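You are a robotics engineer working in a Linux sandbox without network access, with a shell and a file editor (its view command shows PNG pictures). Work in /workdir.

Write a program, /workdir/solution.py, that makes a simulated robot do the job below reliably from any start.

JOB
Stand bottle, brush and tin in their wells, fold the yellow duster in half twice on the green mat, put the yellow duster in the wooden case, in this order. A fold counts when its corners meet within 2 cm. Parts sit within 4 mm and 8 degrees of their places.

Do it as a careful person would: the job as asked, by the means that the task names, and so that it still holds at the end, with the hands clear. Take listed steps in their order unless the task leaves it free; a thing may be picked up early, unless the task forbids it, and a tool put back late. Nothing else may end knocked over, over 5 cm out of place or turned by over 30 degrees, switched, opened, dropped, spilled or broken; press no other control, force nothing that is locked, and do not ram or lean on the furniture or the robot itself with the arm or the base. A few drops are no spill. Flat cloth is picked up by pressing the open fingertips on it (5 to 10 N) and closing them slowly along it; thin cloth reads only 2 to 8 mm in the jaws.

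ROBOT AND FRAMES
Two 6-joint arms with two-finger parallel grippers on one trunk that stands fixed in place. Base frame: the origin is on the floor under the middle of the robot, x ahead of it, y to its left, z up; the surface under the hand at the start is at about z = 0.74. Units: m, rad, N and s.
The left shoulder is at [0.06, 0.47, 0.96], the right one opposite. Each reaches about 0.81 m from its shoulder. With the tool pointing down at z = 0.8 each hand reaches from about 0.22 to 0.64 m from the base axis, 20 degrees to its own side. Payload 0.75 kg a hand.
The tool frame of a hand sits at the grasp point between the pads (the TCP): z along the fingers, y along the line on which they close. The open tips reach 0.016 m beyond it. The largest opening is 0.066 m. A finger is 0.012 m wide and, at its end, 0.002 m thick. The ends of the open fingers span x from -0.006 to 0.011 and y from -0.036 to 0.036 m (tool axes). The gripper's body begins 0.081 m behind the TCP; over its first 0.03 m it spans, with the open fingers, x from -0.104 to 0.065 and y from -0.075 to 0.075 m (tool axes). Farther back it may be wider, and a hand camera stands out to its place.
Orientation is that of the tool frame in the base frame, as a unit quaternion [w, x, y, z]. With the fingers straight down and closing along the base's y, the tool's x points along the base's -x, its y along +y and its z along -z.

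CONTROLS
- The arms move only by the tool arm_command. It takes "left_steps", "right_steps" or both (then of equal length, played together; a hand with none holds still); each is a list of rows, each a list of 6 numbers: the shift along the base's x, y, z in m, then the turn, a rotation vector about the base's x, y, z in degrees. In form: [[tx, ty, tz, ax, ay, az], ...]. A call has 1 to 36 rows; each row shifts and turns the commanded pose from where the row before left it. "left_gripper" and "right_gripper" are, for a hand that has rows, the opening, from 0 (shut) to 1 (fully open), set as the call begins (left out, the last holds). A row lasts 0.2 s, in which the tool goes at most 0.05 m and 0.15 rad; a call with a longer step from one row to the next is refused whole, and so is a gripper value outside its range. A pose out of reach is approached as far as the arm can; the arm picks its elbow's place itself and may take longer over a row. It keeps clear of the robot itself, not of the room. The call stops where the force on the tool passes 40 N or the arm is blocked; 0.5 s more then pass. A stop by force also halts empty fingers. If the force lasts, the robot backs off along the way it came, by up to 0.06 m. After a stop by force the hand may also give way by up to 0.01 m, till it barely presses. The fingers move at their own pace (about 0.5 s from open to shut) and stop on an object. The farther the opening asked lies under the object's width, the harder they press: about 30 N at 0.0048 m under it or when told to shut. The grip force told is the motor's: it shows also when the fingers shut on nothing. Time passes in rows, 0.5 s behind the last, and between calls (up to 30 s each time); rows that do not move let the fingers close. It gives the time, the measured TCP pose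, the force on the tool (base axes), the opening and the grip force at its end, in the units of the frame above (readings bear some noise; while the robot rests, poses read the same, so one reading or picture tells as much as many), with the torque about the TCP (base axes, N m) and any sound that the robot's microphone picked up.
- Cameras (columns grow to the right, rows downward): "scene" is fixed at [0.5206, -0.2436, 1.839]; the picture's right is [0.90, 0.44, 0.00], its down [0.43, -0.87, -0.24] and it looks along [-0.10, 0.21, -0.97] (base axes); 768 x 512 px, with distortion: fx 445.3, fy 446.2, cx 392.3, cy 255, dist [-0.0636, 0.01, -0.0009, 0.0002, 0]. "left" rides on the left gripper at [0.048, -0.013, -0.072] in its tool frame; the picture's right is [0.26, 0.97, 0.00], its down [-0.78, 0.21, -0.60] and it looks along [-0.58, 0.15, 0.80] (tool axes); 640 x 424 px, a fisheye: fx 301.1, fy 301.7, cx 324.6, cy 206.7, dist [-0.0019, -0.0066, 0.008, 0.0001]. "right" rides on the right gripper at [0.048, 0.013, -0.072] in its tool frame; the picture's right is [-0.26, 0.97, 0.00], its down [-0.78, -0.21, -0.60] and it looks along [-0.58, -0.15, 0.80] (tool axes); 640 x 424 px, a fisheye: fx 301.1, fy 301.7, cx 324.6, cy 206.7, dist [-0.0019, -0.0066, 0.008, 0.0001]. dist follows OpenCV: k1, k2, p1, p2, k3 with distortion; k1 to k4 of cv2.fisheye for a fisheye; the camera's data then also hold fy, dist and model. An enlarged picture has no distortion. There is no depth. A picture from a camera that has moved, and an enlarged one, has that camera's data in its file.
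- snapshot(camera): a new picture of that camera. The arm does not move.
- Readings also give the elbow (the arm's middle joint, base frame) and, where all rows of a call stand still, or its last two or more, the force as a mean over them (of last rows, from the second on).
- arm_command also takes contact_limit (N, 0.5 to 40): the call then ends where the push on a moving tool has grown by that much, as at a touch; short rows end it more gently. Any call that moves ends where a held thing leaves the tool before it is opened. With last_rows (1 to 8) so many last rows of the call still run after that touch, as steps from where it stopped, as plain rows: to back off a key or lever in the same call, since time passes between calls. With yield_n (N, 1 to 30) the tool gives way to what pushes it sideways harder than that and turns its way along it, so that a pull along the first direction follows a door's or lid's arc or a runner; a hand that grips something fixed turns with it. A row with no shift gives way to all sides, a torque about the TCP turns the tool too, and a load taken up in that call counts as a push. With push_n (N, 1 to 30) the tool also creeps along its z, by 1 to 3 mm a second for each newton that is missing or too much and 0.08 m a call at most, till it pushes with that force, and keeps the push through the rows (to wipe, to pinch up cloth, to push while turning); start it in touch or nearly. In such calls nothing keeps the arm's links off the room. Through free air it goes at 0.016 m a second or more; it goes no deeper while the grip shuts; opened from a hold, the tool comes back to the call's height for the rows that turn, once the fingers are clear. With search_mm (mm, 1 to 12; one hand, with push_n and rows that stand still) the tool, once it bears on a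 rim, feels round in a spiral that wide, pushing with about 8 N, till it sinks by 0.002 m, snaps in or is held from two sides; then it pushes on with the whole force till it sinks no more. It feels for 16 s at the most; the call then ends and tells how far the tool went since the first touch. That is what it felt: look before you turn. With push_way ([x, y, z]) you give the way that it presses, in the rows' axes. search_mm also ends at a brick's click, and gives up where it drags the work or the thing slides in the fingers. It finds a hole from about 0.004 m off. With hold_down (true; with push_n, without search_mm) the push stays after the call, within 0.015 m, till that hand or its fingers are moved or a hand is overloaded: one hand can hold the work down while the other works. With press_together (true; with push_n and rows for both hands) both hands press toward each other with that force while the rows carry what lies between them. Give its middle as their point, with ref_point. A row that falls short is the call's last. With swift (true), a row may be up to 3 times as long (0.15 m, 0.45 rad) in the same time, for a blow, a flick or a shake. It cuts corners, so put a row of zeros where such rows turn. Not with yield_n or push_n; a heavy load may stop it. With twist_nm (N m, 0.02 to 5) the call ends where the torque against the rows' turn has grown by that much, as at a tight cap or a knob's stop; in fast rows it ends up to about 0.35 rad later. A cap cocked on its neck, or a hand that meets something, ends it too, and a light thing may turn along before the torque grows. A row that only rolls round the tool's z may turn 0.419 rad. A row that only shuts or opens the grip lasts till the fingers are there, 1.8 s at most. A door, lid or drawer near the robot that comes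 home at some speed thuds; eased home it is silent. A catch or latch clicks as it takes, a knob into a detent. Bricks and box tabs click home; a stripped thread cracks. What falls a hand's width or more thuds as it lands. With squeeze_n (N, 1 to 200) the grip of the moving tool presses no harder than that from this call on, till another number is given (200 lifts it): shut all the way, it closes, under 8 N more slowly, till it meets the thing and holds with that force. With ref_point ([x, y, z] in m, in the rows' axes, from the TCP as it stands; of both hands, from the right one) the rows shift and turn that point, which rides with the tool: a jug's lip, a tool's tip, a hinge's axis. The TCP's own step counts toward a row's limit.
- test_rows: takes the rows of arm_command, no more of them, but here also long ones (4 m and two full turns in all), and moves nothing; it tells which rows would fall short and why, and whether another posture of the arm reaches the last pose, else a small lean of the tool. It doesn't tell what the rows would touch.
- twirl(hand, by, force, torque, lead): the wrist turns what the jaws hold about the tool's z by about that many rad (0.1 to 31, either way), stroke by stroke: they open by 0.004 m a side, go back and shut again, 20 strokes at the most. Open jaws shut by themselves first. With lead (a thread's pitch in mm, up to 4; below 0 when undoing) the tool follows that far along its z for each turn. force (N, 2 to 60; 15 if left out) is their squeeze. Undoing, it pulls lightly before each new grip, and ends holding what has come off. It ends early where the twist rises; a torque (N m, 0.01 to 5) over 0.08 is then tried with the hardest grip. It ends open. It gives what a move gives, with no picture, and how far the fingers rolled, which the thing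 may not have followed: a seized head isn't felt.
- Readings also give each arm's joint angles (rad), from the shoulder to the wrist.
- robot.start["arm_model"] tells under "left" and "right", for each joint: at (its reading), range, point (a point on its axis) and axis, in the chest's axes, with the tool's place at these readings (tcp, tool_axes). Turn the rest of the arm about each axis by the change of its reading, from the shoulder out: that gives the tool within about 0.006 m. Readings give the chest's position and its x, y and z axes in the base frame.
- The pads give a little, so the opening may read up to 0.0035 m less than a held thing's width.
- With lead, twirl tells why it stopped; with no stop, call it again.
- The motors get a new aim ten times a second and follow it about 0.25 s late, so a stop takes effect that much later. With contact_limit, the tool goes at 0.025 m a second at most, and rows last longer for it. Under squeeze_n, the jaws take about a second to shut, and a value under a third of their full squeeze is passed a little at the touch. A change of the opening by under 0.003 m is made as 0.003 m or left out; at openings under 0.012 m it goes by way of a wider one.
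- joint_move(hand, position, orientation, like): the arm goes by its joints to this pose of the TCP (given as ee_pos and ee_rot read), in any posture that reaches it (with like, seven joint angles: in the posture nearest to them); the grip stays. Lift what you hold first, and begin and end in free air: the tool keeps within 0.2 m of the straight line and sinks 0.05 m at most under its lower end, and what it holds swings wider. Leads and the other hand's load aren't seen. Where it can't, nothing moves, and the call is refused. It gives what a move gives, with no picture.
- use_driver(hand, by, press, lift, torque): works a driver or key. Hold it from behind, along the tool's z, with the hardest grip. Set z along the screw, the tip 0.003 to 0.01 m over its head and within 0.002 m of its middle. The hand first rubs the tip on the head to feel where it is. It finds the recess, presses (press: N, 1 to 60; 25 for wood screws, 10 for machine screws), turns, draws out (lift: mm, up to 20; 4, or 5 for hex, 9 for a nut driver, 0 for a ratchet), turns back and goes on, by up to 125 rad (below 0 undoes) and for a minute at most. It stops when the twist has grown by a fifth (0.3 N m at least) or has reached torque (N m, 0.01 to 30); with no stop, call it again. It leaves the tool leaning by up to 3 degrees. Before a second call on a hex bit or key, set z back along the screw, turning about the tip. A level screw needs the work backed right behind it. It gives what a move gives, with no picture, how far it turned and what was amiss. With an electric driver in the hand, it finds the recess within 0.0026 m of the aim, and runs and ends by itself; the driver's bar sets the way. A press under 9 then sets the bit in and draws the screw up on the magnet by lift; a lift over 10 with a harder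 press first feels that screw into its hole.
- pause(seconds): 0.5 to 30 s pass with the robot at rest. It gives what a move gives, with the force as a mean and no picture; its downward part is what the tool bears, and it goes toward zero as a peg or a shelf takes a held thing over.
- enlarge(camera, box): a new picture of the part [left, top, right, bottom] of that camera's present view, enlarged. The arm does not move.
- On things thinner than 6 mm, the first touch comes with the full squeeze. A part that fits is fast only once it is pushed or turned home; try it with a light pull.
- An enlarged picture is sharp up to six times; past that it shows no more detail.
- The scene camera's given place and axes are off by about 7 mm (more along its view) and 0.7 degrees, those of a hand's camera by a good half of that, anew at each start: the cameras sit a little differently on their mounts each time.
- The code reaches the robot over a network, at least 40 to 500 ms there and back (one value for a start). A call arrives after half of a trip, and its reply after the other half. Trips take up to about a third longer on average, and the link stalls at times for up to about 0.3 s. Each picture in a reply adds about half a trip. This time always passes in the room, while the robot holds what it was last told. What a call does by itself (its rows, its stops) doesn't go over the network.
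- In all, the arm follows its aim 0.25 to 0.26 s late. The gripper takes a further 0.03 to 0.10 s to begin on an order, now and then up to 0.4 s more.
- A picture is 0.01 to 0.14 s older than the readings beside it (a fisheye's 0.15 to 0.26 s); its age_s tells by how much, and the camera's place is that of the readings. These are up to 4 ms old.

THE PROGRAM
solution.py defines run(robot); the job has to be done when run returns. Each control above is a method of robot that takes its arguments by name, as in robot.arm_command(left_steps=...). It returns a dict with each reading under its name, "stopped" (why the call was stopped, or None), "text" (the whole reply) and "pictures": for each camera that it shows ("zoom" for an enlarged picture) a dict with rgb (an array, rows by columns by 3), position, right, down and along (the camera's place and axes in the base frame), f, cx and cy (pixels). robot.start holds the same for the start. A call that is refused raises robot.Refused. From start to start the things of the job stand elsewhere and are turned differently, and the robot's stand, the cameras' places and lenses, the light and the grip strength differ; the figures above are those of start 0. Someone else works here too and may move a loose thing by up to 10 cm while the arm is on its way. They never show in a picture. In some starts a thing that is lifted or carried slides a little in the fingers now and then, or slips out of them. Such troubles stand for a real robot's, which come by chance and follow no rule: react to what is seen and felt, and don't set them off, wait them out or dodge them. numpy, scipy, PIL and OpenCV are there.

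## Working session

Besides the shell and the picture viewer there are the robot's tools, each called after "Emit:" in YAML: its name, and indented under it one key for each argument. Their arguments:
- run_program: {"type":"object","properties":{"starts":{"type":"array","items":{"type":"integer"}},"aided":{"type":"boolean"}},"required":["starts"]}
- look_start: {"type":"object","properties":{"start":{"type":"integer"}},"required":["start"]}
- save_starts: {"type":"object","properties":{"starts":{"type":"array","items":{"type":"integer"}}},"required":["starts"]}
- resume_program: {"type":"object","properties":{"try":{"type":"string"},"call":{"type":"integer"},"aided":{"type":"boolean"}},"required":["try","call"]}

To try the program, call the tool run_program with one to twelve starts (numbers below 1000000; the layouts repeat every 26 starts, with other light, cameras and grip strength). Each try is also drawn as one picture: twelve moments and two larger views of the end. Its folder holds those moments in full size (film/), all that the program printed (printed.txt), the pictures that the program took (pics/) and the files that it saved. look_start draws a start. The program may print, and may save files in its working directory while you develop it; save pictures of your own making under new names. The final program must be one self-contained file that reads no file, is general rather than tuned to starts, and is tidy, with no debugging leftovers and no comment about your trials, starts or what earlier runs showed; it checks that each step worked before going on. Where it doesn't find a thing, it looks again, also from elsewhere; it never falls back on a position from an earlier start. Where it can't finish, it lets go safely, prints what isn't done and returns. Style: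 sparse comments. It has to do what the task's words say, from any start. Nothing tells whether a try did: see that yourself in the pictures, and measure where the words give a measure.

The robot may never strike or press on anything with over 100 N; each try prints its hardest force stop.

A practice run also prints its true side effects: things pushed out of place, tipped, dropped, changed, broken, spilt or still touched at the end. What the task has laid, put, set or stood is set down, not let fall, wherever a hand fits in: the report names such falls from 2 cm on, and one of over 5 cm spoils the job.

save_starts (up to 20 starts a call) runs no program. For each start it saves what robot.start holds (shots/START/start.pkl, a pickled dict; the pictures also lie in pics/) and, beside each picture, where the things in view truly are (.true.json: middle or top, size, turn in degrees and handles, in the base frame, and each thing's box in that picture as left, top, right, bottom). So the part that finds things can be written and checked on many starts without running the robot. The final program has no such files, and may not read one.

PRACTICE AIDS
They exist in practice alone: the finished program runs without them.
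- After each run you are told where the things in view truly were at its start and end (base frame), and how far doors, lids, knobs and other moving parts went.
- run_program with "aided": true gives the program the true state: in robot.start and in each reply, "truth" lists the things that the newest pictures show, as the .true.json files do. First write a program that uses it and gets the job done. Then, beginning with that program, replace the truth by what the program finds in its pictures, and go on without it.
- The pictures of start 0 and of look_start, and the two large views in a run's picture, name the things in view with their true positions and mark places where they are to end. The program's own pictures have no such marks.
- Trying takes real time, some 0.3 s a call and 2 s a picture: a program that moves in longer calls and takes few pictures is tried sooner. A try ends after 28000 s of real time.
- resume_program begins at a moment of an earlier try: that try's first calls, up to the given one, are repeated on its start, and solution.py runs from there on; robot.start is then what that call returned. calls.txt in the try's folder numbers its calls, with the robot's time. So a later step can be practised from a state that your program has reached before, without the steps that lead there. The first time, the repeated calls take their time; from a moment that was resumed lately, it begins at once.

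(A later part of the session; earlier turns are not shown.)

View /workdir/v/a.png

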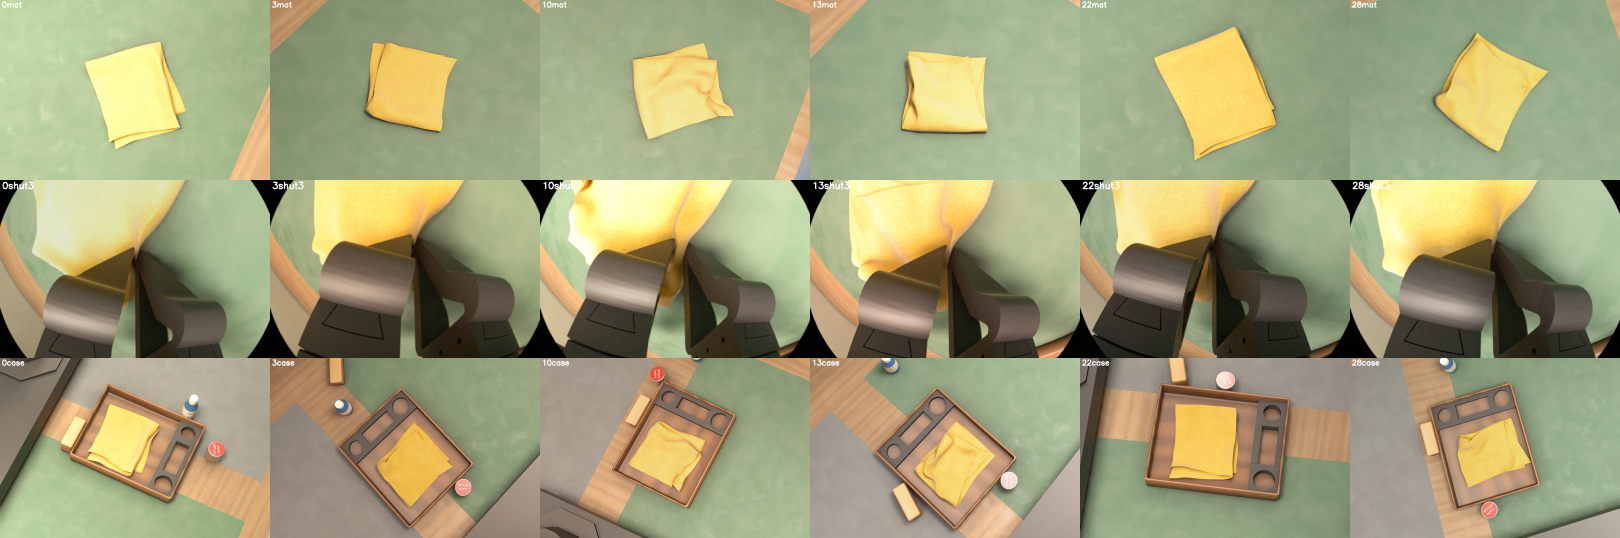

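```bash
cd /workdir && wc -l src/*.py && cat src/f_cloth.py
```

```text
  175 src/a_geom.py
  253 src/b_arm.py
  273 src/c_fit.py
  155 src/d_survey.py
  140 src/e_parts.py
  365 src/f_cloth.py
  327 src/g_wells.py
 1688 total


# ---------------------------------------------------------------- the duster

EIGHTH = np.pi / 4


def clear_of_table(pose, gap=0.012):
    return pose + UP * max(0.0, TABLE + gap - (pose @ HAND_BODY)[:, 2].min())


def opened(mask, size):
    return cv2.morphologyEx(mask.astype(np.uint8), cv2.MORPH_OPEN, np.ones((size, size))) > 0


def grown(mask, size):
    return cv2.dilate(mask.astype(np.uint8), cv2.getStructuringElement(cv2.MORPH_ELLIPSE, (size, size))) > 0


def astride(arm, point, yaw, tilt):
    """The pose nearest to that heading and tilt with both open fingertips on the mat around the point, or None."""
    options = [(abs(more) + 4 * abs(turn), turn, tilt + more) for turn in np.linspace(-0.3, 0.3, 7)
               for more in np.arange(-0.6, 0.8, 0.04) if tilt + more < 0.8]
    for _, turn, tilt in sorted(options):
        pose = on_tips(point, tool_axes(yaw + turn, tilt), FULL_OPEN)
        if slack(inverse(arm.side, pose)) > 0.09 and room([pose], HAND_BODY, []) > 0.008:
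            return pose
    return None


class Outline:
    """The duster's outline on the mat around a point, and which parts of it are truly its edge."""

    def __init__(self, pic, middle, half, z=0.002):
        view = TopView(pic, middle - half, middle + half, TABLE + z, 0.001)
        red, warm, light = sample(tones(cv2.GaussianBlur(pic.rgb, (0, 0), 1)), view.pixels).transpose(2, 0, 1)
        open_view = view.seen & (sample(pic.hidden, view.pixels) == 0)
        green = open_view & (red < -0.08) & (warm > -0.05) & (light > 3.7)
        if green.sum() < 200:
            raise Trouble("the mat is not in sight")
        red, warm, light = (t - np.median(t[green]) for t in (red, warm, light))
        lit = view.seen & (light + (2 * red + warm) / 3 > np.where(open_view, -0.6, 0.1))
        not_mat = lit & (red > 0.06) & (red + warm + 0.6 * light.clip(0) > 0.3)
        yellow = opened(not_mat & (warm > 1.2 * red - 0.2), 3)
        cloth = opened(yellow | (not_mat & (light > 0.3) & grown(yellow, 13)), 3)
        cloth |= ~grown(~grown(cloth, 15), 15) & (red > 0.06)
        labels = cv2.connectedComponents(cloth.astype(np.uint8))[1]
        worth = np.bincount(labels.ravel(), (warm.clip(0.05, 0.5) * cloth).ravel())
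        if worth.max() < 20:
            raise Trouble("the duster is not in sight")
        self.view, self.mask = view, (labels == worth.argmax()).astype(np.uint8)
        self.area = self.mask.sum() * view.cell ** 2
        rim = max(cv2.findContours(self.mask, cv2.RETR_EXTERNAL, cv2.CHAIN_APPROX_NONE)[0], key=len)[:, 0]
        mat = view.seen & (red < 0.1) & (np.abs(warm) < 0.25) & (light > np.where(open_view, -1.0, -0.5))
        other = opened(~mat & ~cloth, 3) | ~view.seen
        other[[0, -1]] = other[:, [0, -1]] = True
        self.sure = ~grown(other, 7)[rim[:, 1], rim[:, 0]]
        self.points = np.c_[view.low + rim[:, ::-1] * view.cell, np.full(len(rim), TABLE)]

    def box(self, yaw):
        """The heading nearest to yaw of the outline's sides, and its corners from the near left, anticlockwise."""
        yaw += wrap(np.radians(cv2.minAreaRect(self.points[:, :2].astype(np.float32))[2]) - yaw, np.pi / 2)
        return yaw, np.array([self.points[(self.points @ flat(yaw + k * EIGHTH)).argmax()] for k in (3, -3, -1, 1)])

    def corner(self, near, out, reach=0.035):
        offsets = self.points - near
        i = np.where(norm(offsets) < reach, offsets @ out, -1).argmax()
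        return self.points[i] + out * 0.001 if self.sure[i] and norm(offsets[i]) < reach - 0.003 else None

    def square(self, near, ways, span=(0.015, 0.1), reach=0.03):
        """Where two edges meet that run from about near along the two ways, and how far they are turned."""
        points = self.points[self.sure]
        corner, turn = near, 0.0
        for width in (reach, 0.012, 0.006, 0.004):
            a, b = (rot_z(turn) @ way for way in ways)
            rows, gaps = [], []
            for k, (along, across) in enumerate([(a, b), (b, a)]):
                run, off = (points - corner) @ along, (points - corner) @ across
                on = (run > span[0]) & (run < span[1]) & (np.abs(off) < width)
                if on.sum() < 12:
                    return None, 0.0
                on &= np.abs(off - np.median(off[on])) < 0.008
                lever = run[on] * (np.cross(UP, along) @ across)
                rows.append(np.c_[np.tile(np.eye(2)[k], (on.sum(), 1)), lever])
                gaps.append(off[on])
            x = np.linalg.lstsq(np.vstack(rows + [[0, 0, 0.05]]), np.concatenate(gaps + [[0]]), rcond=None)[0]
            corner, turn = corner + x[0] * b + x[1] * a, turn + x[2]
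        return corner, turn

    def edge(self, near, out, half=0.01, reach=0.04):
        """How far beyond near the edge that faces out lies."""
        offsets = self.points[self.sure] - near
        on = (np.abs(offsets @ np.cross(UP, out)) < half) & (np.abs(offsets @ out) < reach)
        return np.median(offsets[on] @ out) if on.sum() > 5 else None

    def hem(self, out):
        """The outward heading, near out, of the longest straight piece of the edge, and a point on it."""
        points, options = self.points[self.sure], []
        for yaw in out + np.radians(np.arange(-35, 36)):
            ahead = points @ flat(yaw)
            on = ahead > ahead.max(initial=-1) - 0.006
            options.append((on.sum(), yaw, points[on]))
        count, yaw, points = max(options, key=lambda option: option[0])
        return (yaw, points.mean(0)) if count > 60 else None

    def covered(self, point, radius):
        """The share of a disc that the duster covers."""
        return self.mask[norm(self.view.points[..., :2] - point[:2]) < radius].mean()


class Duster:
    DEPTH = 0.022
    SLACK, WIDE = 0.02, -0.003
    HEM, YAW = np.array([0.39, -0.065, TABLE]), 0.77
    FOLD, SIDE = 0.136, 0.025

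    def __init__(self, rig):
        self.rig, self.depth = rig, {arm: self.DEPTH for arm in rig.arms}

    def overview(self, middle, half):
        self.rig.aside()
        return Outline(self.rig.look(corners_of(middle, [half, half, 0])), middle, half)

    def outline(self, arm, near, half=0.12):
        try:
            self.pic = arm.look()  #dev
            return Outline(self.pic, near, half)  #dev
            return Outline(arm.look(), near, half)
        except Trouble:
            return None

    def find_corner(self, arm, near, out, reach=0.035):
        outline = self.outline(arm, near)
        return outline and outline.corner(near, out, reach)

    def scoop(self, goals, press=0.004):
        """Press the open fingers on the mat on both sides of a corner, and close them on it."""
        rig = self.rig
        rig.land(goals, press, {arm: FULL_OPEN for arm in goals})
        for _ in range(3):
            rig.nudge({arm: np.zeros(3) for arm in goals}, 7, 0, grips={arm: 0 for arm in goals}, squeeze_n=30)
            if max(arm.width for arm in goals) < 0.012:
                break
        for arm in goals:
            arm.resync()
        print('scoop', ['%.0f:%.1f' % ((a.tip[2] - TABLE) * 1e3, a.width * 1e3) for a in goals])  #dev

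    def around(self, arm, corner, inward, tilt):
        pose = astride(arm, corner + flat(inward) * self.DEPTH, inward, tilt)
        if pose is None:
            raise Trouble("a corner of the duster is out of reach")
        print('astride %.2f %.2f' % (wrap(heading(-pose.R[:, 0]) - inward), np.arcsin(-pose.R[2, 0])))  #dev
        return pose

    def holding(self, arm, corner, yaw, back=0.0):
        """The pose of a hand that holds its corner of the hem, with the duster lying toward yaw."""
        inward = yaw - arm.sign * EIGHTH
        return arm.reach(corner + flat(inward) * self.depth[arm], tool_axes(inward, 0.14 - back))

    def hem_ends(self, middle, yaw, width):
        return {arm: middle + flat(yaw + np.pi / 2) * arm.sign * width / 2 for arm in self.rig.arms}

    def carry_hem(self, route, step=0.03, back=0.0, **options):
        routes = {arm: [self.holding(arm, self.hem_ends(middle, yaw, self.width - self.SLACK)[arm], yaw, back)
                        for middle, yaw in route] for arm in self.rig.arms}
        if self.rig.move(routes, step, holding=True, **options) or min(arm.width for arm in routes) < 0.0003:
            raise Trouble("the duster slipped out of a hand")

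    def take_hem(self, corners, yaw):
        rig = self.rig
        corners = dict(zip(rig.arms, corners))
        self.depth = {arm: self.DEPTH for arm in corners}
        rig.travel({arm: self.holding(arm, k, yaw) + UP * 0.045 for arm, k in corners.items()},
                   grips={arm: FULL_OPEN for arm in corners}, rest=1)
        todo = rig.arms
        for _ in range(3):
            for arm in todo:
                seen = self.find_corner(arm, corners[arm], -flat(yaw - arm.sign * EIGHTH), 0.07)
                if seen is None:
                    keep(self.pic, 'nocorner')  #dev
                    raise Trouble("a corner of the duster is not where it was seen")
                corners[arm] = seen
            self.scoop({arm: self.around(arm, corners[arm], yaw - arm.sign * EIGHTH, 0.14) for arm in todo})
            todo = [arm for arm in todo if not 0.0005 < arm.width < 0.008]
            if not todo:
                self.depth = {arm: (arm.tip - k) @ flat(yaw - arm.sign * EIGHTH) for arm, k in corners.items()}
                print('at', [mm(a.tip - k, yaw - a.sign * EIGHTH)[:2] for a, k in corners.items()])  #dev
                return corners[rig.left], corners[rig.right]
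            rig.lift(todo, 0.045, grips={arm: FULL_OPEN for arm in todo}, rest=1)
        raise Trouble("the duster's corners could not be picked up")

    def lower_corners(self, middle, yaw):
        """The corners of the half that lies on the mat, if it lies smooth."""
        rig = self.rig
        self.carry_hem([(middle + flat(yaw) * 0.05 + UP * 0.07, yaw)], 0.015, back=0.3, rest=1)
        outline = self.outline(rig.right, middle, 0.22)
        line = outline and outline.hem(yaw + np.pi)
        if line:
            yaw = line[0] - np.pi
            middle = middle + flat(yaw) * ((line[1] - middle) @ flat(yaw))
        for ahead in (0.028, 0.012, 0.045):
            self.carry_hem([(middle + flat(yaw) * ahead + UP * 0.05, yaw)], 0.015, back=0.3, rest=1)
            below = {}
            for arm, near in self.hem_ends(middle, yaw, self.width).items():
                below[arm] = self.find_corner(arm, near, -flat(yaw - arm.sign * EIGHTH), 0.06)
                keep(self.pic, f'below{arm.side[0]}')  #dev
            if all(k is not None for k in below.values()):
                width = norm(below[rig.left] - below[rig.right])
                k = true_corners(rig); self.k0 = k; print('below', round(np.degrees(yaw)), mm(middle - self.HEM, yaw)[0], round((width - self.width) * 1e3), [mm(v - k[i], yaw)[:2] for v, i in zip(below.values(), (3, 2))])  #dev
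                return below if abs(width - self.width) < 0.008 else None
        print('below?')  #dev
        return None

    def first_fold(self, corners, yaw):
        """Hang the duster from its near corners, lay its lower half down, and bring the held corners back over it."""
        rig = self.rig
        drop = norm(corners[2:].mean(0) - corners[:2].mean(0)) - 1.5 * self.DEPTH
        a, b = self.take_hem(corners[:2], yaw)
        middle, self.width = (a + b) / 2, norm(a - b)
        hem, u, hang = self.HEM, flat(self.YAW), UP * (drop + 0.035)
        self.carry_hem([(middle + UP * 0.025, yaw)], 0.008, free=False)
        self.carry_hem([(middle + drop * (0.25 * flat(yaw) + 0.6 * UP), yaw),
                        ((middle + hem) / 2 + drop * 0.15 * flat(yaw) + hang, (yaw + self.YAW) / 2)])
        for _ in range(4):
            self.carry_hem([(hem - u * 0.08 + hang, self.YAW)], rest=5)
            route = [(-0.06, drop + 0.005), (-0.03, drop - 0.012), (0.01, drop - 0.022), (0.09, drop - 0.05),
                     (0.135, 0.11), (0.135, 0.09)]
            self.carry_hem([(hem + u * ahead + UP * high, self.YAW) for ahead, high in route], 0.02)
            below = self.lower_corners(hem + u * 0.04, self.YAW)
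            if below:
                break
            self.carry_hem([(hem + u * 0.08 + UP * 0.12, self.YAW), (hem + u * 0.06 + hang, self.YAW)])
        else:
            raise Trouble("the duster would not lie smooth")
        middle, across = (below[rig.left] + below[rig.right]) / 2, unit(below[rig.left] - below[rig.right])
        yaw = heading(across) - np.pi / 2
        goals = {rig.left: below[rig.left] - across * 0.003 + flat(yaw) * 0.003,
                 rig.right: below[rig.right] + across * 0.001 - flat(yaw) * 0.005}
        self.carry_hem([(middle + flat(yaw) * 0.01 + UP * 0.035, yaw), (middle + UP * 0.018, yaw)], 0.012)
        rig.settle({arm: self.holding(arm, k + UP * 0.014, yaw) for arm, k in goals.items()})
        rig.move({arm: [self.holding(arm, k + UP * 0.006, yaw)] for arm, k in goals.items()}, 0.006)
        print('off', [mm(a.pose.p - self.holding(a, k + UP * 0.006, yaw).p, yaw) for a, k in goals.items()]); gaps(rig, 'h1', yaw, [(0, 3), (1, 2)])  #dev
        rig.play({arm: [arm.q] * 4 for arm in goals}, grips={arm: 0.02 for arm in goals})
        rig.move({arm: [arm.aim - flat(yaw - arm.sign * EIGHTH) * 0.004 + UP * 0.02, arm.aim + UP * 0.06] for arm in goals},
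                 0.01, False)
        gaps(rig, 'e1', yaw, [(0, 3), (1, 2)]); print('moved', [mm((rig.true - self.k0)[i], yaw)[:2] for i in (3, 2)])  #dev
        return below, yaw

    def peel_route(self, arm, start, pivot, end, s, v, n=12):
        """The held corner swings about the pivot on a circle that leans toward the spine, turning over as it goes."""
        first, last = Pose(start, arm.aim.R), Pose(start, tool_axes(heading(s - v), -0.8))
        side = v * np.cos(0.58) + UP * np.sin(0.58)
        angles = [np.arctan2((p - pivot) @ v, (pivot - p) @ s) for p in (start, end)]

        def circle(t):
            angle = np.interp(t, [0, 1], angles)
            return pivot + 0.107 * (side * np.sin(angle) - s * np.cos(angle))

        route = []
        for t in np.linspace(0, 1, n + 1)[1:]:
            point = circle(t) + (start - circle(0)) * max(0, 1 - 3 * t) + (end - circle(1)) * max(0, 3 * t - 2)
            point = point + s * 0.025 * np.sin(min(2 * t, 1) * np.pi)
            route.append(clear_of_table(arm.reach(point, first.toward(last, min(1, 1.15 * t)).R)))
        return route

    def take_layers(self, arm, corner, inward):
        """Lift both layers at a corner of the folded duster. Returns where the corner lay."""
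        rig = self.rig
        for attempt in range(4):
            rig.travel({arm: arm.reach(corner + inward * 0.018, tool_axes(heading(inward), 0.2)) + UP * 0.05},
                       grips={arm: FULL_OPEN}, rest=1)
            corner = self.find_corner(arm, corner, -inward)
            if corner is None:
                raise Trouble("a corner of the duster is not where it was seen")
            keep(self.pic, f'before2{attempt}', true=true_corners(rig)); print('stair', mm(rig.true[0] - rig.true[3], heading(inward) - EIGHTH))  #dev
            pose = self.around(arm, corner, heading(inward), 0.75 - 0.15 * attempt)
            arm.follow([pose + UP * 0.04])
            self.scoop({arm: pose})
            arm.follow([pose + UP * 0.012], 0.008, free=False)
            arm.follow([pose + inward * 0.005 + UP * 0.03], 0.008, rest=1)
            outline = self.outline(arm, corner)
            keep(self.pic, f'up2{attempt}', true=true_corners(rig), corner=corner); gaps(rig, 'up2 %.2f' % (outline.covered(corner + inward * 0.014, 0.008) if outline else -1), heading(inward), [(0, 3)])  #dev
            if arm.width > 0.0005 and (outline is None or outline.covered(corner + inward * 0.014, 0.008) < 0.5):
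                return corner
            arm.follow([pose + inward * 0.008 + UP * 0.006], 0.008)
            arm.grip(0.02, 4)
            arm.follow([arm.aim + UP * 0.02, arm.aim + UP * 0.05], 0.01)
        raise Trouble("the two layers of the duster could not be picked up together")

    def second_fold(self, corner, target):
        rig, arm, watcher = self.rig, self.rig.right, self.rig.left
        s = unit(target - corner)
        v = np.cross(UP, s)
        out = unit(s - v)
        corner = self.take_layers(arm, corner, unit(s + v))
        pivot = (corner + target) / 2
        route = self.peel_route(arm, corner + unit(s + v) * 0.02 + UP * 0.012, pivot, target - s * 0.04 + v * 0.026 + UP * 0.028, s, v)
        for i in range(0, len(route), 3):
            arm.follow(route[i:i + 3], 0.015, rest=1)
        rig.travel({watcher: watcher.reach(pivot + v * 0.03 - s * 0.015 + UP * 0.14, tool_axes(heading(s), 0.1))},
                   grips={watcher: FULL_OPEN}, rest=1)
        for step in range(4):
            pic = watcher.look()
            outline = Outline(pic, target + (v - s) * 0.06, 0.16)
            if step == 0:
                seen = outline.square(target, (-s, v))[0]
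                target = target if seen is None else seen
                k = true_corners(rig); print('G', seen is not None, mm(target - k[2], heading(s))[:2], mm(k[1] - k[2], heading(s))[:2])  #dev
            spare = outline.edge(target - s * self.FOLD + v * 0.025, -s)
            side = self.SIDE - (arm.tip - target) @ v
            keep(pic, f'w{step}', true=rig.true, s=s, v=v, target=target, tip=arm.tip)  #dev
            if spare is None or step == 3 or (abs(spare) < 0.0015 and abs(side) < 0.003):
                break
            arm.follow([arm.aim + s * np.clip(1.5 * spare, -0.006, 0.025) + v * side], 0.005, rest=1)
        print('servo', step, spare and round(spare * 1e3), mm(arm.tip - target, heading(s))); gaps(rig, 'held', heading(s), ALL)  #dev
        arm.follow([clear_of_table(arm.aim + UP * (TABLE + 0.018 - arm.tip[2]))], 0.005)
        arm.grip(0.009, 6)
        at = arm.aim
        arm.follow([at + out * 0.03 + UP * 0.003, at + out * 0.045 + UP * 0.025, at + out * 0.05 + UP * 0.07], 0.008)
        keep(watcher.look(), 'w5', true=rig.true); gaps(rig, 'e2', heading(s), ALL)  #dev
        rig.aside(watcher)
        self.pat(arm, target, out)
        return target, s, v

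    def pat(self, arm, corner, out):
        """Press the turned-up tips down."""
        axes = tool_axes(heading(-out))
        self.rig.travel({arm: arm.reach(corner - out * 0.03 + UP * 0.07, axes)}, grips={arm: 0})
        for inside in (0.034, 0.023, 0.012):
            pose = arm.reach(corner - out * inside, axes)
            arm.follow([pose + UP * 0.03, pose - UP * 0.001], 0.008, rest=1)
            arm.follow([pose + UP * 0.03], 0.01, free=False)
        arm.follow([arm.aim + UP * 0.05])

    def clamp(self, point, inward, width=0.0, tilt=0.17):
        """The left hand's pose across the folded edge, with its inner fingertip at the point."""
        along = np.cross(UP, inward)
        lean = rot(-along * tilt)
        return self.rig.left.reach(point - lean @ inward * width / 2, lean @ tool_axes(heading(along)))

    def stow(self, edge, s, case):
        """Pinch the middle of the folded edge and draw the duster over the wall into the case."""
        rig, arm = self.rig, self.rig.left
        depth, width, tilt = [(0.02, 0.033, 0.17), (0.016, 0.03, 0.25), (0.026, 0.039, 0.12)][self.V % 3]
        rig.travel({arm: self.clamp(edge + s * (depth - 0.01) + UP * 0.05, s, width, tilt)}, grips={arm: width}, rest=1)
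        outline = self.outline(arm, edge)
        point = edge + s * (depth - ((outline and outline.edge(edge, -s, 0.02)) or 0))
        keep(self.pic, 'before3'); print('V', self.V % 3, mm(point - edge - s * depth, heading(s))[0])  #dev
        rig.land({arm: self.clamp(point + UP * width * np.sin(tilt), s, width, tilt)}, 0.003)
        for opening in [*np.linspace(width, 0.009, 6)[1:], 0.0]:
            ahead = (point - arm.tip) @ s - max(opening, 0.004) / 2 + 0.001
            rig.nudge({arm: s * np.clip(ahead, 0, 0.008)}, 2, 1, grips={arm: opening})
        rig.nudge({arm: np.zeros(3)}, 2, 0)
        arm.resync()
        keep(arm.look(), 'shut3'); gaps(rig, 'shut %.1f %s' % (arm.width * 1e3, mm(arm.tip + s * arm.width / 2 - point, heading(s))), heading(s), ALL)  #dev
        arm.follow([self.clamp(point - s * 0.005 + UP * 0.02, s, 0, tilt), self.clamp(point - s * 0.03 + UP * 0.045, s, 0, 0.45)],
                   0.01, free=False, holding=True)
        way, middle = case.R[:, 1], case @ [-0.03, 0, 0]
        route = [(-0.22, 0.05, 0.45), (-0.12, 0.06, 0.45), (0.0, 0.06, 0.45), (0.045, 0.045, 0.35), (0.056, 0.016, 0.2)]
        arm.follow([self.clamp(middle + way * ahead + UP * high, -way, 0, lean) for ahead, high, lean in route], 0.015,
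                   holding=True, rest=1)
        keep(arm.look(), 'in'); gaps(rig, 'in %.1f' % (arm.width * 1e3), heading(-way), ALL)  #dev
        arm.grip(0.018, 5)
        arm.follow([arm.aim + UP * 0.02, arm.aim + UP * 0.09], 0.01)
        gaps(rig, 'CASE', heading(-way), ALL); print(mm(case.inv() @ rig.true[2])[:2])  #dev
```

```bash
cd /workdir && cat src/a_geom.py src/b_arm.py
```

```text
import cv2
import numpy as np
from scipy.optimize import least_squares
from scipy.spatial.transform import Rotation

TABLE = 0.74
UP = np.array([0.0, 0.0, 1.0])
SHOULDER = {"left": np.array([0.06, 0.47, 0.96]), "right": np.array([0.06, -0.47, 0.96])}
UPPER_ARM, ELBOW_KINK = np.hypot(0.3, 0.06), np.arctan2(0.06, 0.3)
FOREARM, HAND = 0.3, 0.1997


class Trouble(Exception):
    """A step that could not be done."""


# ---------------------------------------------------------------- geometry

def unit(v):
    return v / (np.linalg.norm(v, axis=-1, keepdims=True) + 1e-12)


def norm(v):
    return np.linalg.norm(v, axis=-1)


def rot(v):
    return cv2.Rodrigues(np.asarray(v, float))[0]


def rotvec(R):
    return Rotation.from_matrix(R).as_rotvec()


def rot_y(a):
    c, s = np.cos(a), np.sin(a)
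    return np.array([[c, 0, s], [0, 1, 0], [-s, 0, c]])


def rot_z(a):
    c, s = np.cos(a), np.sin(a)
    return np.array([[c, -s, 0], [s, c, 0], [0, 0, 1]])


def wrap(a, period=2 * np.pi):
    return (a + period / 2) % period - period / 2


def heading(v):
    return np.arctan2(v[1], v[0])


def flat(a):
    return np.array([np.cos(a), np.sin(a), 0.0])


def at_height(p, z):
    return np.array([p[0], p[1], z])


class Pose:
    def __init__(self, p=(0, 0, 0), R=np.eye(3)):
        self.p, self.R = np.array(p, float), np.array(R, float)

    def __matmul__(self, other):
        if isinstance(other, Pose):
            return Pose(self.p + self.R @ other.p, self.R @ other.R)
        return np.asarray(other, float) @ self.R.T + self.p

    def __add__(self, shift):
        return Pose(self.p + shift, self.R)

    def __sub__(self, shift):
        return Pose(self.p - shift, self.R)

    def inv(self):
        return Pose(-self.R.T @ self.p, self.R.T)

    def nudged(self, x):
        return Pose(self.p + x[:3], rot(x[3:6]) @ self.R)

    def gap(self, other):
        return np.r_[other.p - self.p, rotvec(other.R @ self.R.T)]

    def toward(self, other, t):
        return self.nudged(self.gap(other) * t)

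    @property
    def yaw(self):
        return heading(self.R[:, 0])

    @property
    def lean(self):
        return np.arccos(np.clip(self.R[2, 2], -1, 1))


def tool_axes(yaw, tilt=0.0):
    """Fingers closing level and across the heading yaw, leaning toward it by tilt."""
    return rot_z(yaw) @ rot_y(-tilt) @ np.diag([-1.0, 1.0, -1.0])


def forward(side, q):
    R = rot_z(q[0])
    p = SHOULDER[side] + R @ rot_y(q[1]) @ [0.06, 0, 0.3]
    R = R @ rot_y(q[1] + q[2])
    p = p + R[:, 2] * FOREARM
    R = R @ rot_z(q[3]) @ rot_y(q[4]) @ rot_z(q[5])
    return Pose(p + R[:, 2] * HAND, R)


def inverse(side, pose):
    """Joint angles for a pose; out of reach, those of the stretched arm."""
    w = pose.p - pose.R[:, 2] * HAND - SHOULDER[side]
    waist, r = heading(w), np.hypot(w[0], w[1])
    bend = np.arccos(np.clip((w @ w - UPPER_ARM ** 2 - FOREARM ** 2) / (2 * UPPER_ARM * FOREARM), -1, 1))
    lift = np.arctan2(r, w[2]) - np.arctan2(FOREARM * np.sin(bend), UPPER_ARM + FOREARM * np.cos(bend))
    M = (rot_z(waist) @ rot_y(lift + bend)).T @ pose.R
    return np.array([waist, lift - ELBOW_KINK, bend + ELBOW_KINK, np.arctan2(M[1, 2], M[0, 2]),
                     np.arccos(np.clip(M[2, 2], -1, 1)), np.arctan2(M[2, 1], -M[2, 0])])


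class Picture:
    def __init__(self, data):
        self.rgb = np.asarray(data["rgb"])
        u, _, v = np.linalg.svd(np.array([data["right"], data["down"], data["along"]], float).T)
        self.told = self.pose = Pose(data["position"], u @ v)
        self.focal = np.array([data["f"], data.get("fy", data["f"])], float)
        self.middle = np.array([data["cx"], data["cy"]], float)
        self.model = data.get("model")
        self.dist = np.array(data.get("dist", np.zeros(5)), float)
        self.size = np.array(self.rgb.shape[1::-1])
        self.hidden = np.zeros(self.rgb.shape[:2], np.uint8)

    def project(self, points, pose=None):
        pose = pose or self.pose
        c = (np.asarray(points, float) - pose.p) @ pose.R
        xy, z = c[..., :2], c[..., 2:]
        if self.model == "fisheye":
            r = norm(xy)[..., None] + 1e-12
            t = np.arctan2(r, z)
            xy = xy / r * t * (1 + np.polyval(np.r_[self.dist[3::-1], 0], t * t))
        else:
            xy = xy / np.maximum(z, 1e-3)
            if self.dist.any():
                k1, k2, p1, p2, k3 = self.dist
                r2 = (xy ** 2).sum(-1, keepdims=True)
                skew = 2 * xy * (xy @ [p2, p1])[..., None] + r2 * [p2, p1]
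                xy = xy * (1 + np.polyval([k3, k2, k1, 0], np.minimum(r2, 1.5))) + skew
        return xy * self.focal + self.middle

    def rays(self, pixels):
        pixels = np.asarray(pixels, float)
        q = ((pixels - self.middle) / self.focal).reshape(-1, 1, 2)
        if self.model == "fisheye":
            q = cv2.fisheye.undistortPoints(q, np.eye(3), self.dist[:4])
        elif self.dist.any():
            q = cv2.undistortPoints(q, np.eye(3), self.dist)
        d = np.c_[q.reshape(-1, 2), np.ones(len(q))] @ self.pose.R.T
        return unit(d).reshape(pixels.shape[:-1] + (3,))

    def on_plane(self, pixels, z):
        d = self.rays(pixels)
        return self.pose.p + d * (z - self.pose.p[2]) / np.minimum(d[..., 2:], -1e-3)

    def holds(self, pixels, margin=0):
        inside = ((pixels >= margin) & (pixels <= self.size - 1 - margin)).all(-1)
        if self.model == "fisheye":
            inside &= norm(pixels - self.middle) < 315 - margin
        return inside

    def box(self, points, margin=0):
        uv = self.project(points)
        low = np.clip(uv.min(0) - margin, 0, self.size - 24)
        high = np.clip(uv.max(0) + margin, low + 24, self.size)
        return [int(v) for v in np.r_[low, high]]


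# ---------------------------------------------------------------- arms

JOINT_PLAY = np.array([0.5, 0.5, 1.0, 2.0, 2.0, 3.0]) / 1e3
FULL_OPEN = 0.066


def friction_leads(q):
    """How far the command has to lead joints that turn back, and joints that turn ahead."""
    wrist = UPPER_ARM * np.sin(q[1] + ELBOW_KINK) + FOREARM * np.sin(q[1] + q[2])
    hand = HAND * (np.sin(q[1] + q[2]) * np.cos(q[4]) + np.cos(q[1] + q[2]) * np.sin(q[4]) * np.cos(q[3]))
    return np.array([[-2.0, -3 - 74 * wrist - 23 * hand, -14.0, -3.0, -3.5, -3.5],
                     [1.5, 9 - 26 * wrist - 25 * hand, -1.0, 3.0, 3.5, 3.0]]) / 1e3


def slack(q):
    """How far a posture is from the stretched arm, the straight wrist and the joints' ends (rad)."""
    return min(q[2] - 0.45, 2.95 - q[2], q[4] - 0.28, 2.15 - q[4], 2.9 - abs(q[3]), 2.9 - abs(q[5]), 1.25 - q[1])


def tip_offset(R, width=0.0):
    """From the TCP to the middle of the fingertips, at the height of their lowest corner."""
    tips = np.array([[x, y * width / 2, 0.016] for x in (-0.0015, 0.0085) for y in (-1, 1)]) @ R.T
    return at_height(tips.mean(0), tips[:, 2].min())


def on_tips(point, R, width=0.0):
    return Pose(point - tip_offset(R, width), R)


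class Arm:
    """One arm. Poses and joint angles are the true ones: the readings corrected by the surveyed offsets."""

    def __init__(self, rig, side):
        self.rig, self.side = rig, side
        self.sign = 1 if side == "left" else -1
        self.offsets, self.mount_error = np.zeros(6), np.zeros(6)
        self.mount = self.read.inv() @ Picture(rig.state["pictures"][side]).told
        self.way, self.learned = np.zeros(6), np.zeros((2, 6))
        self.command, self.q, self.rests = self.read, self.joints, 0

    def reading(self, name):
        return self.rig.state[f"{self.side}_{name}"]

    @property
    def read(self):
        w, x, y, z = self.reading("ee_rot")
        return Pose(self.reading("ee_pos"), Rotation.from_quat([x, y, z, w]).as_matrix())

    @property
    def joints(self):
        return inverse(self.side, self.read) + self.offsets

    @property
    def pose(self):
        return forward(self.side, self.joints)

    @property
    def aim(self):
        return forward(self.side, self.q)

    @property
    def width(self):
        return self.reading("grip_width")

    @property
    def tip(self):
        pose = self.pose
        return pose.p + tip_offset(pose.R, self.width)

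    @property
    def camera(self):
        return self.mount.nudged(self.mount_error)

    def rebase(self, learn=True):
        """Take up the path from where the arm has got to; a free arm also shows its friction."""
        self.q = self.joints
        back, ahead = friction_leads(self.q)
        if learn and np.abs(self.way[1:3]).min() == 1:
            self.rests += 1
            due = forward(self.side, self.q - self.offsets + back + (ahead - back) * (self.way + 1) / 2)
            self.command = self.command.toward(due, 1 / self.rests)
        lead = inverse(self.side, self.command) + self.offsets - self.q
        back, ahead = np.array([back, ahead]) + self.learned
        way = 2 * (lead - back) / np.maximum(ahead - back, 1e-3) - 1
        if learn:
            way = np.where(np.abs(self.way) == 1, self.way * 2, way)
            self.learned += [(way < -1) * (lead - back), (way > 1) * (lead - ahead)]
            wider, most = self.learned[1] - self.learned[0], 0.4 * np.diff(friction_leads(self.q), axis=0)[0]
            excess = wider - np.clip(wider, -most, most)
            self.learned += [excess * (way >= 0), -excess * (way < 0)]
        self.way = np.clip(way, -1, 1)

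    def resync(self):
        self.command, self.rests = self.read, 1
        self.learned[:] = 0
        self.rebase(learn=False)

    def commands(self, path):
        out = []
        for q in path:
            self.way = np.clip(self.way + (q - self.q) / JOINT_PLAY, -1, 1)
            self.q = q
            back, ahead = friction_leads(q) + self.learned
            out.append(forward(self.side, q - self.offsets + back + (ahead - back) * (self.way + 1) / 2))
        return out

    def reach(self, point, R, width=0.0, quiet=False):
        """A pose with the fingertips at the point, leaning away from R only as far as the reach demands."""
        axis = np.cross(UP, flat(heading(SHOULDER[self.side] - point)))
        best, most = None, -np.inf
        for lean in sorted(np.arange(-0.4, 0.85, 0.025), key=abs):
            pose = on_tips(point, rot(axis * lean) @ R, width)
            room = slack(inverse(self.side, pose))
            if room > 0.12:
                return pose
            if room > most:
                best, most = pose, room
        quiet or print('out of reach', self.side, point, most)  #dev
        return best

    def swing(self, pose, step=0.04):
        """Joint path straight through joint space."""
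        goal = inverse(self.side, pose)
        fine = [forward(self.side, q) for q in np.linspace(self.q, goal, 9)]
        gaps = np.array([a.gap(b) for a, b in zip(fine, fine[1:])])
        n = int(8 * max(norm(gaps[:, :3]).max() / step, norm(gaps[:, 3:]).max() / min(0.13, 4 * step))) + 1
        return list(np.linspace(self.q, goal, n + 1)[1:])

    def follow(self, poses, step=0.04, **options):
        return self.rig.move({self: poses}, step, **options)

    def grip(self, width, rows=1, **options):
        return self.rig.play({self: [self.q] * rows}, grips={self: width}, **options)

    def look(self):
        pic = Picture(self.rig.robot.snapshot(camera=self.side)["pictures"][self.side])
        pic.q = inverse(self.side, pic.told @ self.mount.inv())
        pic.tool = forward(self.side, pic.q + self.offsets)
        pic.pose = pic.tool @ self.camera
        pic.hidden = finger_mask(pic, self.width)
        return pic


class Rig:
    def __init__(self, robot):
        self.robot, self.state = robot, robot.start
        self.left, self.right = self.arms = Arm(self, "left"), Arm(self, "right")
        self.overview = Picture(robot.start["pictures"]["scene"])

    def send(self, rows, grips=None, **options):
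        """Run rows of [shift, turn]; returns why they were stopped, or None."""
        options.update({arm.side + "_gripper": float(np.clip(w / FULL_OPEN, 0, 1)) for arm, w in (grips or {}).items()})
        steps = {arm.side + "_steps": [[round(float(v), 7) for v in np.r_[g[:3], np.degrees(g[3:])]] for g in gaps]
                 for arm, gaps in rows.items()}
        for i in range(0, len(next(iter(rows.values()))), 36):
            self.state = self.robot.arm_command(**{name: r[i:i + 36] for name, r in steps.items()}, **options)
            if self.state["stopped"]:
                print('STOP', self.state["stopped"][11:90])  #dev
                for arm in rows:
                    arm.resync()
                return self.state["stopped"]
        return None

    def play(self, paths, rest=0, holding=False, **options):
        """Run joint paths side by side. Unless something is held, go on where a thing leaves the fingers."""
        n = max(len(path) for path in paths.values()) + rest
        paths = {arm: path + path[-1:] * (n - len(path)) for arm, path in paths.items()}
        for _ in range(3):
            rows = {arm: [] for arm in paths}
            for poses in zip(*[arm.commands(path) for arm, path in paths.items()]):
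                gaps = [arm.command.gap(pose) for arm, pose in zip(paths, poses)]
                parts = int(max(max(norm(g[:3]) / 0.049, norm(g[3:]) / 0.147) for g in gaps)) + 1
                for arm, pose, gap in zip(paths, poses, gaps):
                    rows[arm] += [gap / parts] * parts
                    arm.command = pose
            stop = self.send(rows, **options)
            if not stop or holding or "left the tool" not in stop:
                break
            done = sum(norm(np.array(path) - arm.q) for arm, path in paths.items()).argmin()
            paths = {arm: path[done:] for arm, path in paths.items()}
        return stop

    def move(self, routes, step=0.03, free=True, **options):
        """Straight lines through the poses, the arms keeping in step."""
        if free:
            for arm in routes:
                arm.rebase()
        paths, last = {arm: [] for arm in routes}, [arm.aim for arm in routes]
        for poses in zip(*routes.values()):
            gaps = [a.gap(b) for a, b in zip(last, poses)]
            n = int(max(max(norm(g[:3]) / step, norm(g[3:]) / 0.1) for g in gaps)) + 1
            for arm, start, gap in zip(routes, last, gaps):
                paths[arm] += [inverse(arm.side, start.nudged(gap * (i + 1) / n)) for i in range(n)]
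            last = poses
        return self.play(paths, **options)

    def nudge(self, gaps, n=2, rest=1, **options):
        """Shift and turn the commands as they stand, keeping the press of arms that are in touch."""
        gaps = {arm: np.r_[gap, np.zeros(6 - len(gap))] for arm, gap in gaps.items()}
        n = max(n, int(max(max(norm(g[:3]) / 0.04, norm(g[3:]) / 0.12) for g in gaps.values())) + 1)
        for arm, gap in gaps.items():
            arm.command, arm.q = arm.command.nudged(gap), inverse(arm.side, arm.aim.nudged(gap))
        return self.send({arm: [gap / n] * n + [0 * gap] * rest for arm, gap in gaps.items()}, **options)

    def settle(self, goals, within=0.002, tries=2, **options):
        for _ in range(tries):
            if max(norm(arm.pose.p - pose.p) for arm, pose in goals.items()) > within:
                self.move({arm: [pose] for arm, pose in goals.items()}, 0.008, **options)

    def land(self, goals, press, grips=None):
        """Set the fingertips down at the goals, make sure that they touch, and press by aiming deeper."""
        self.move({arm: [pose + UP * 0.035, pose + UP * 0.014] for arm, pose in goals.items()}, grips=grips)
        self.move({arm: [pose + UP * 0.012, pose + UP * 0.004] for arm, pose in goals.items()}, 0.004)
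        for arm in goals:
            arm.rebase()
        self.nudge({arm: arm.pose.gap(pose) for arm, pose in goals.items()}, 3, 1)
        sinking = list(goals)
        for _ in range(4):
            heights = {arm: arm.tip[2] for arm in sinking}
            self.nudge({arm: -UP * press for arm in sinking}, 2, 1)
            print('land', ['%.1f>%.1f F%.0f' % ((z - TABLE) * 1e3, (a.tip[2] - TABLE) * 1e3, a.reading('force')[2]) for a, z in heights.items()])  #dev
            sinking = [arm for arm, z in heights.items() if z - arm.tip[2] > 0.25 * press]
            if not sinking:
                break

    def lift(self, arms, height, **options):
        for arm in arms:
            arm.q = arm.joints
        self.move({arm: [arm.aim + UP * 0.004, arm.aim + UP * 0.012] for arm in arms}, 0.006, False, **options)
        return self.move({arm: [arm.aim + UP * (height - 0.012)] for arm in arms}, 0.02, False, **options)

    def travel(self, goals, step=0.04, **options):
        for arm in goals:
            arm.rebase()
        return self.play({arm: arm.swing(pose, step) for arm, pose in goals.items()}, **options)

    def aside(self, *arms):
        return self.travel({a: Pose([0.3, a.sign * 0.5, 0.98], tool_axes(-a.sign * 0.3)) for a in arms or self.arms})

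    def park(self, *arms, **options):
        return self.travel({a: Pose([0.24, a.sign * 0.66, 1.0], tool_axes(a.sign * 0.3)) for a in arms or self.arms},
                           **options)

    def look(self, points=None):
        """A picture from the scene camera, enlarged on the points if there are any."""
        if points is None:
            pic = Picture(self.robot.snapshot(camera="scene")["pictures"]["scene"])
        else:
            pic = Picture(self.robot.enlarge(camera="scene", box=self.overview.box(points, 3))["pictures"]["zoom"])
        pic.pose = self.overview.pose
        return pic
```

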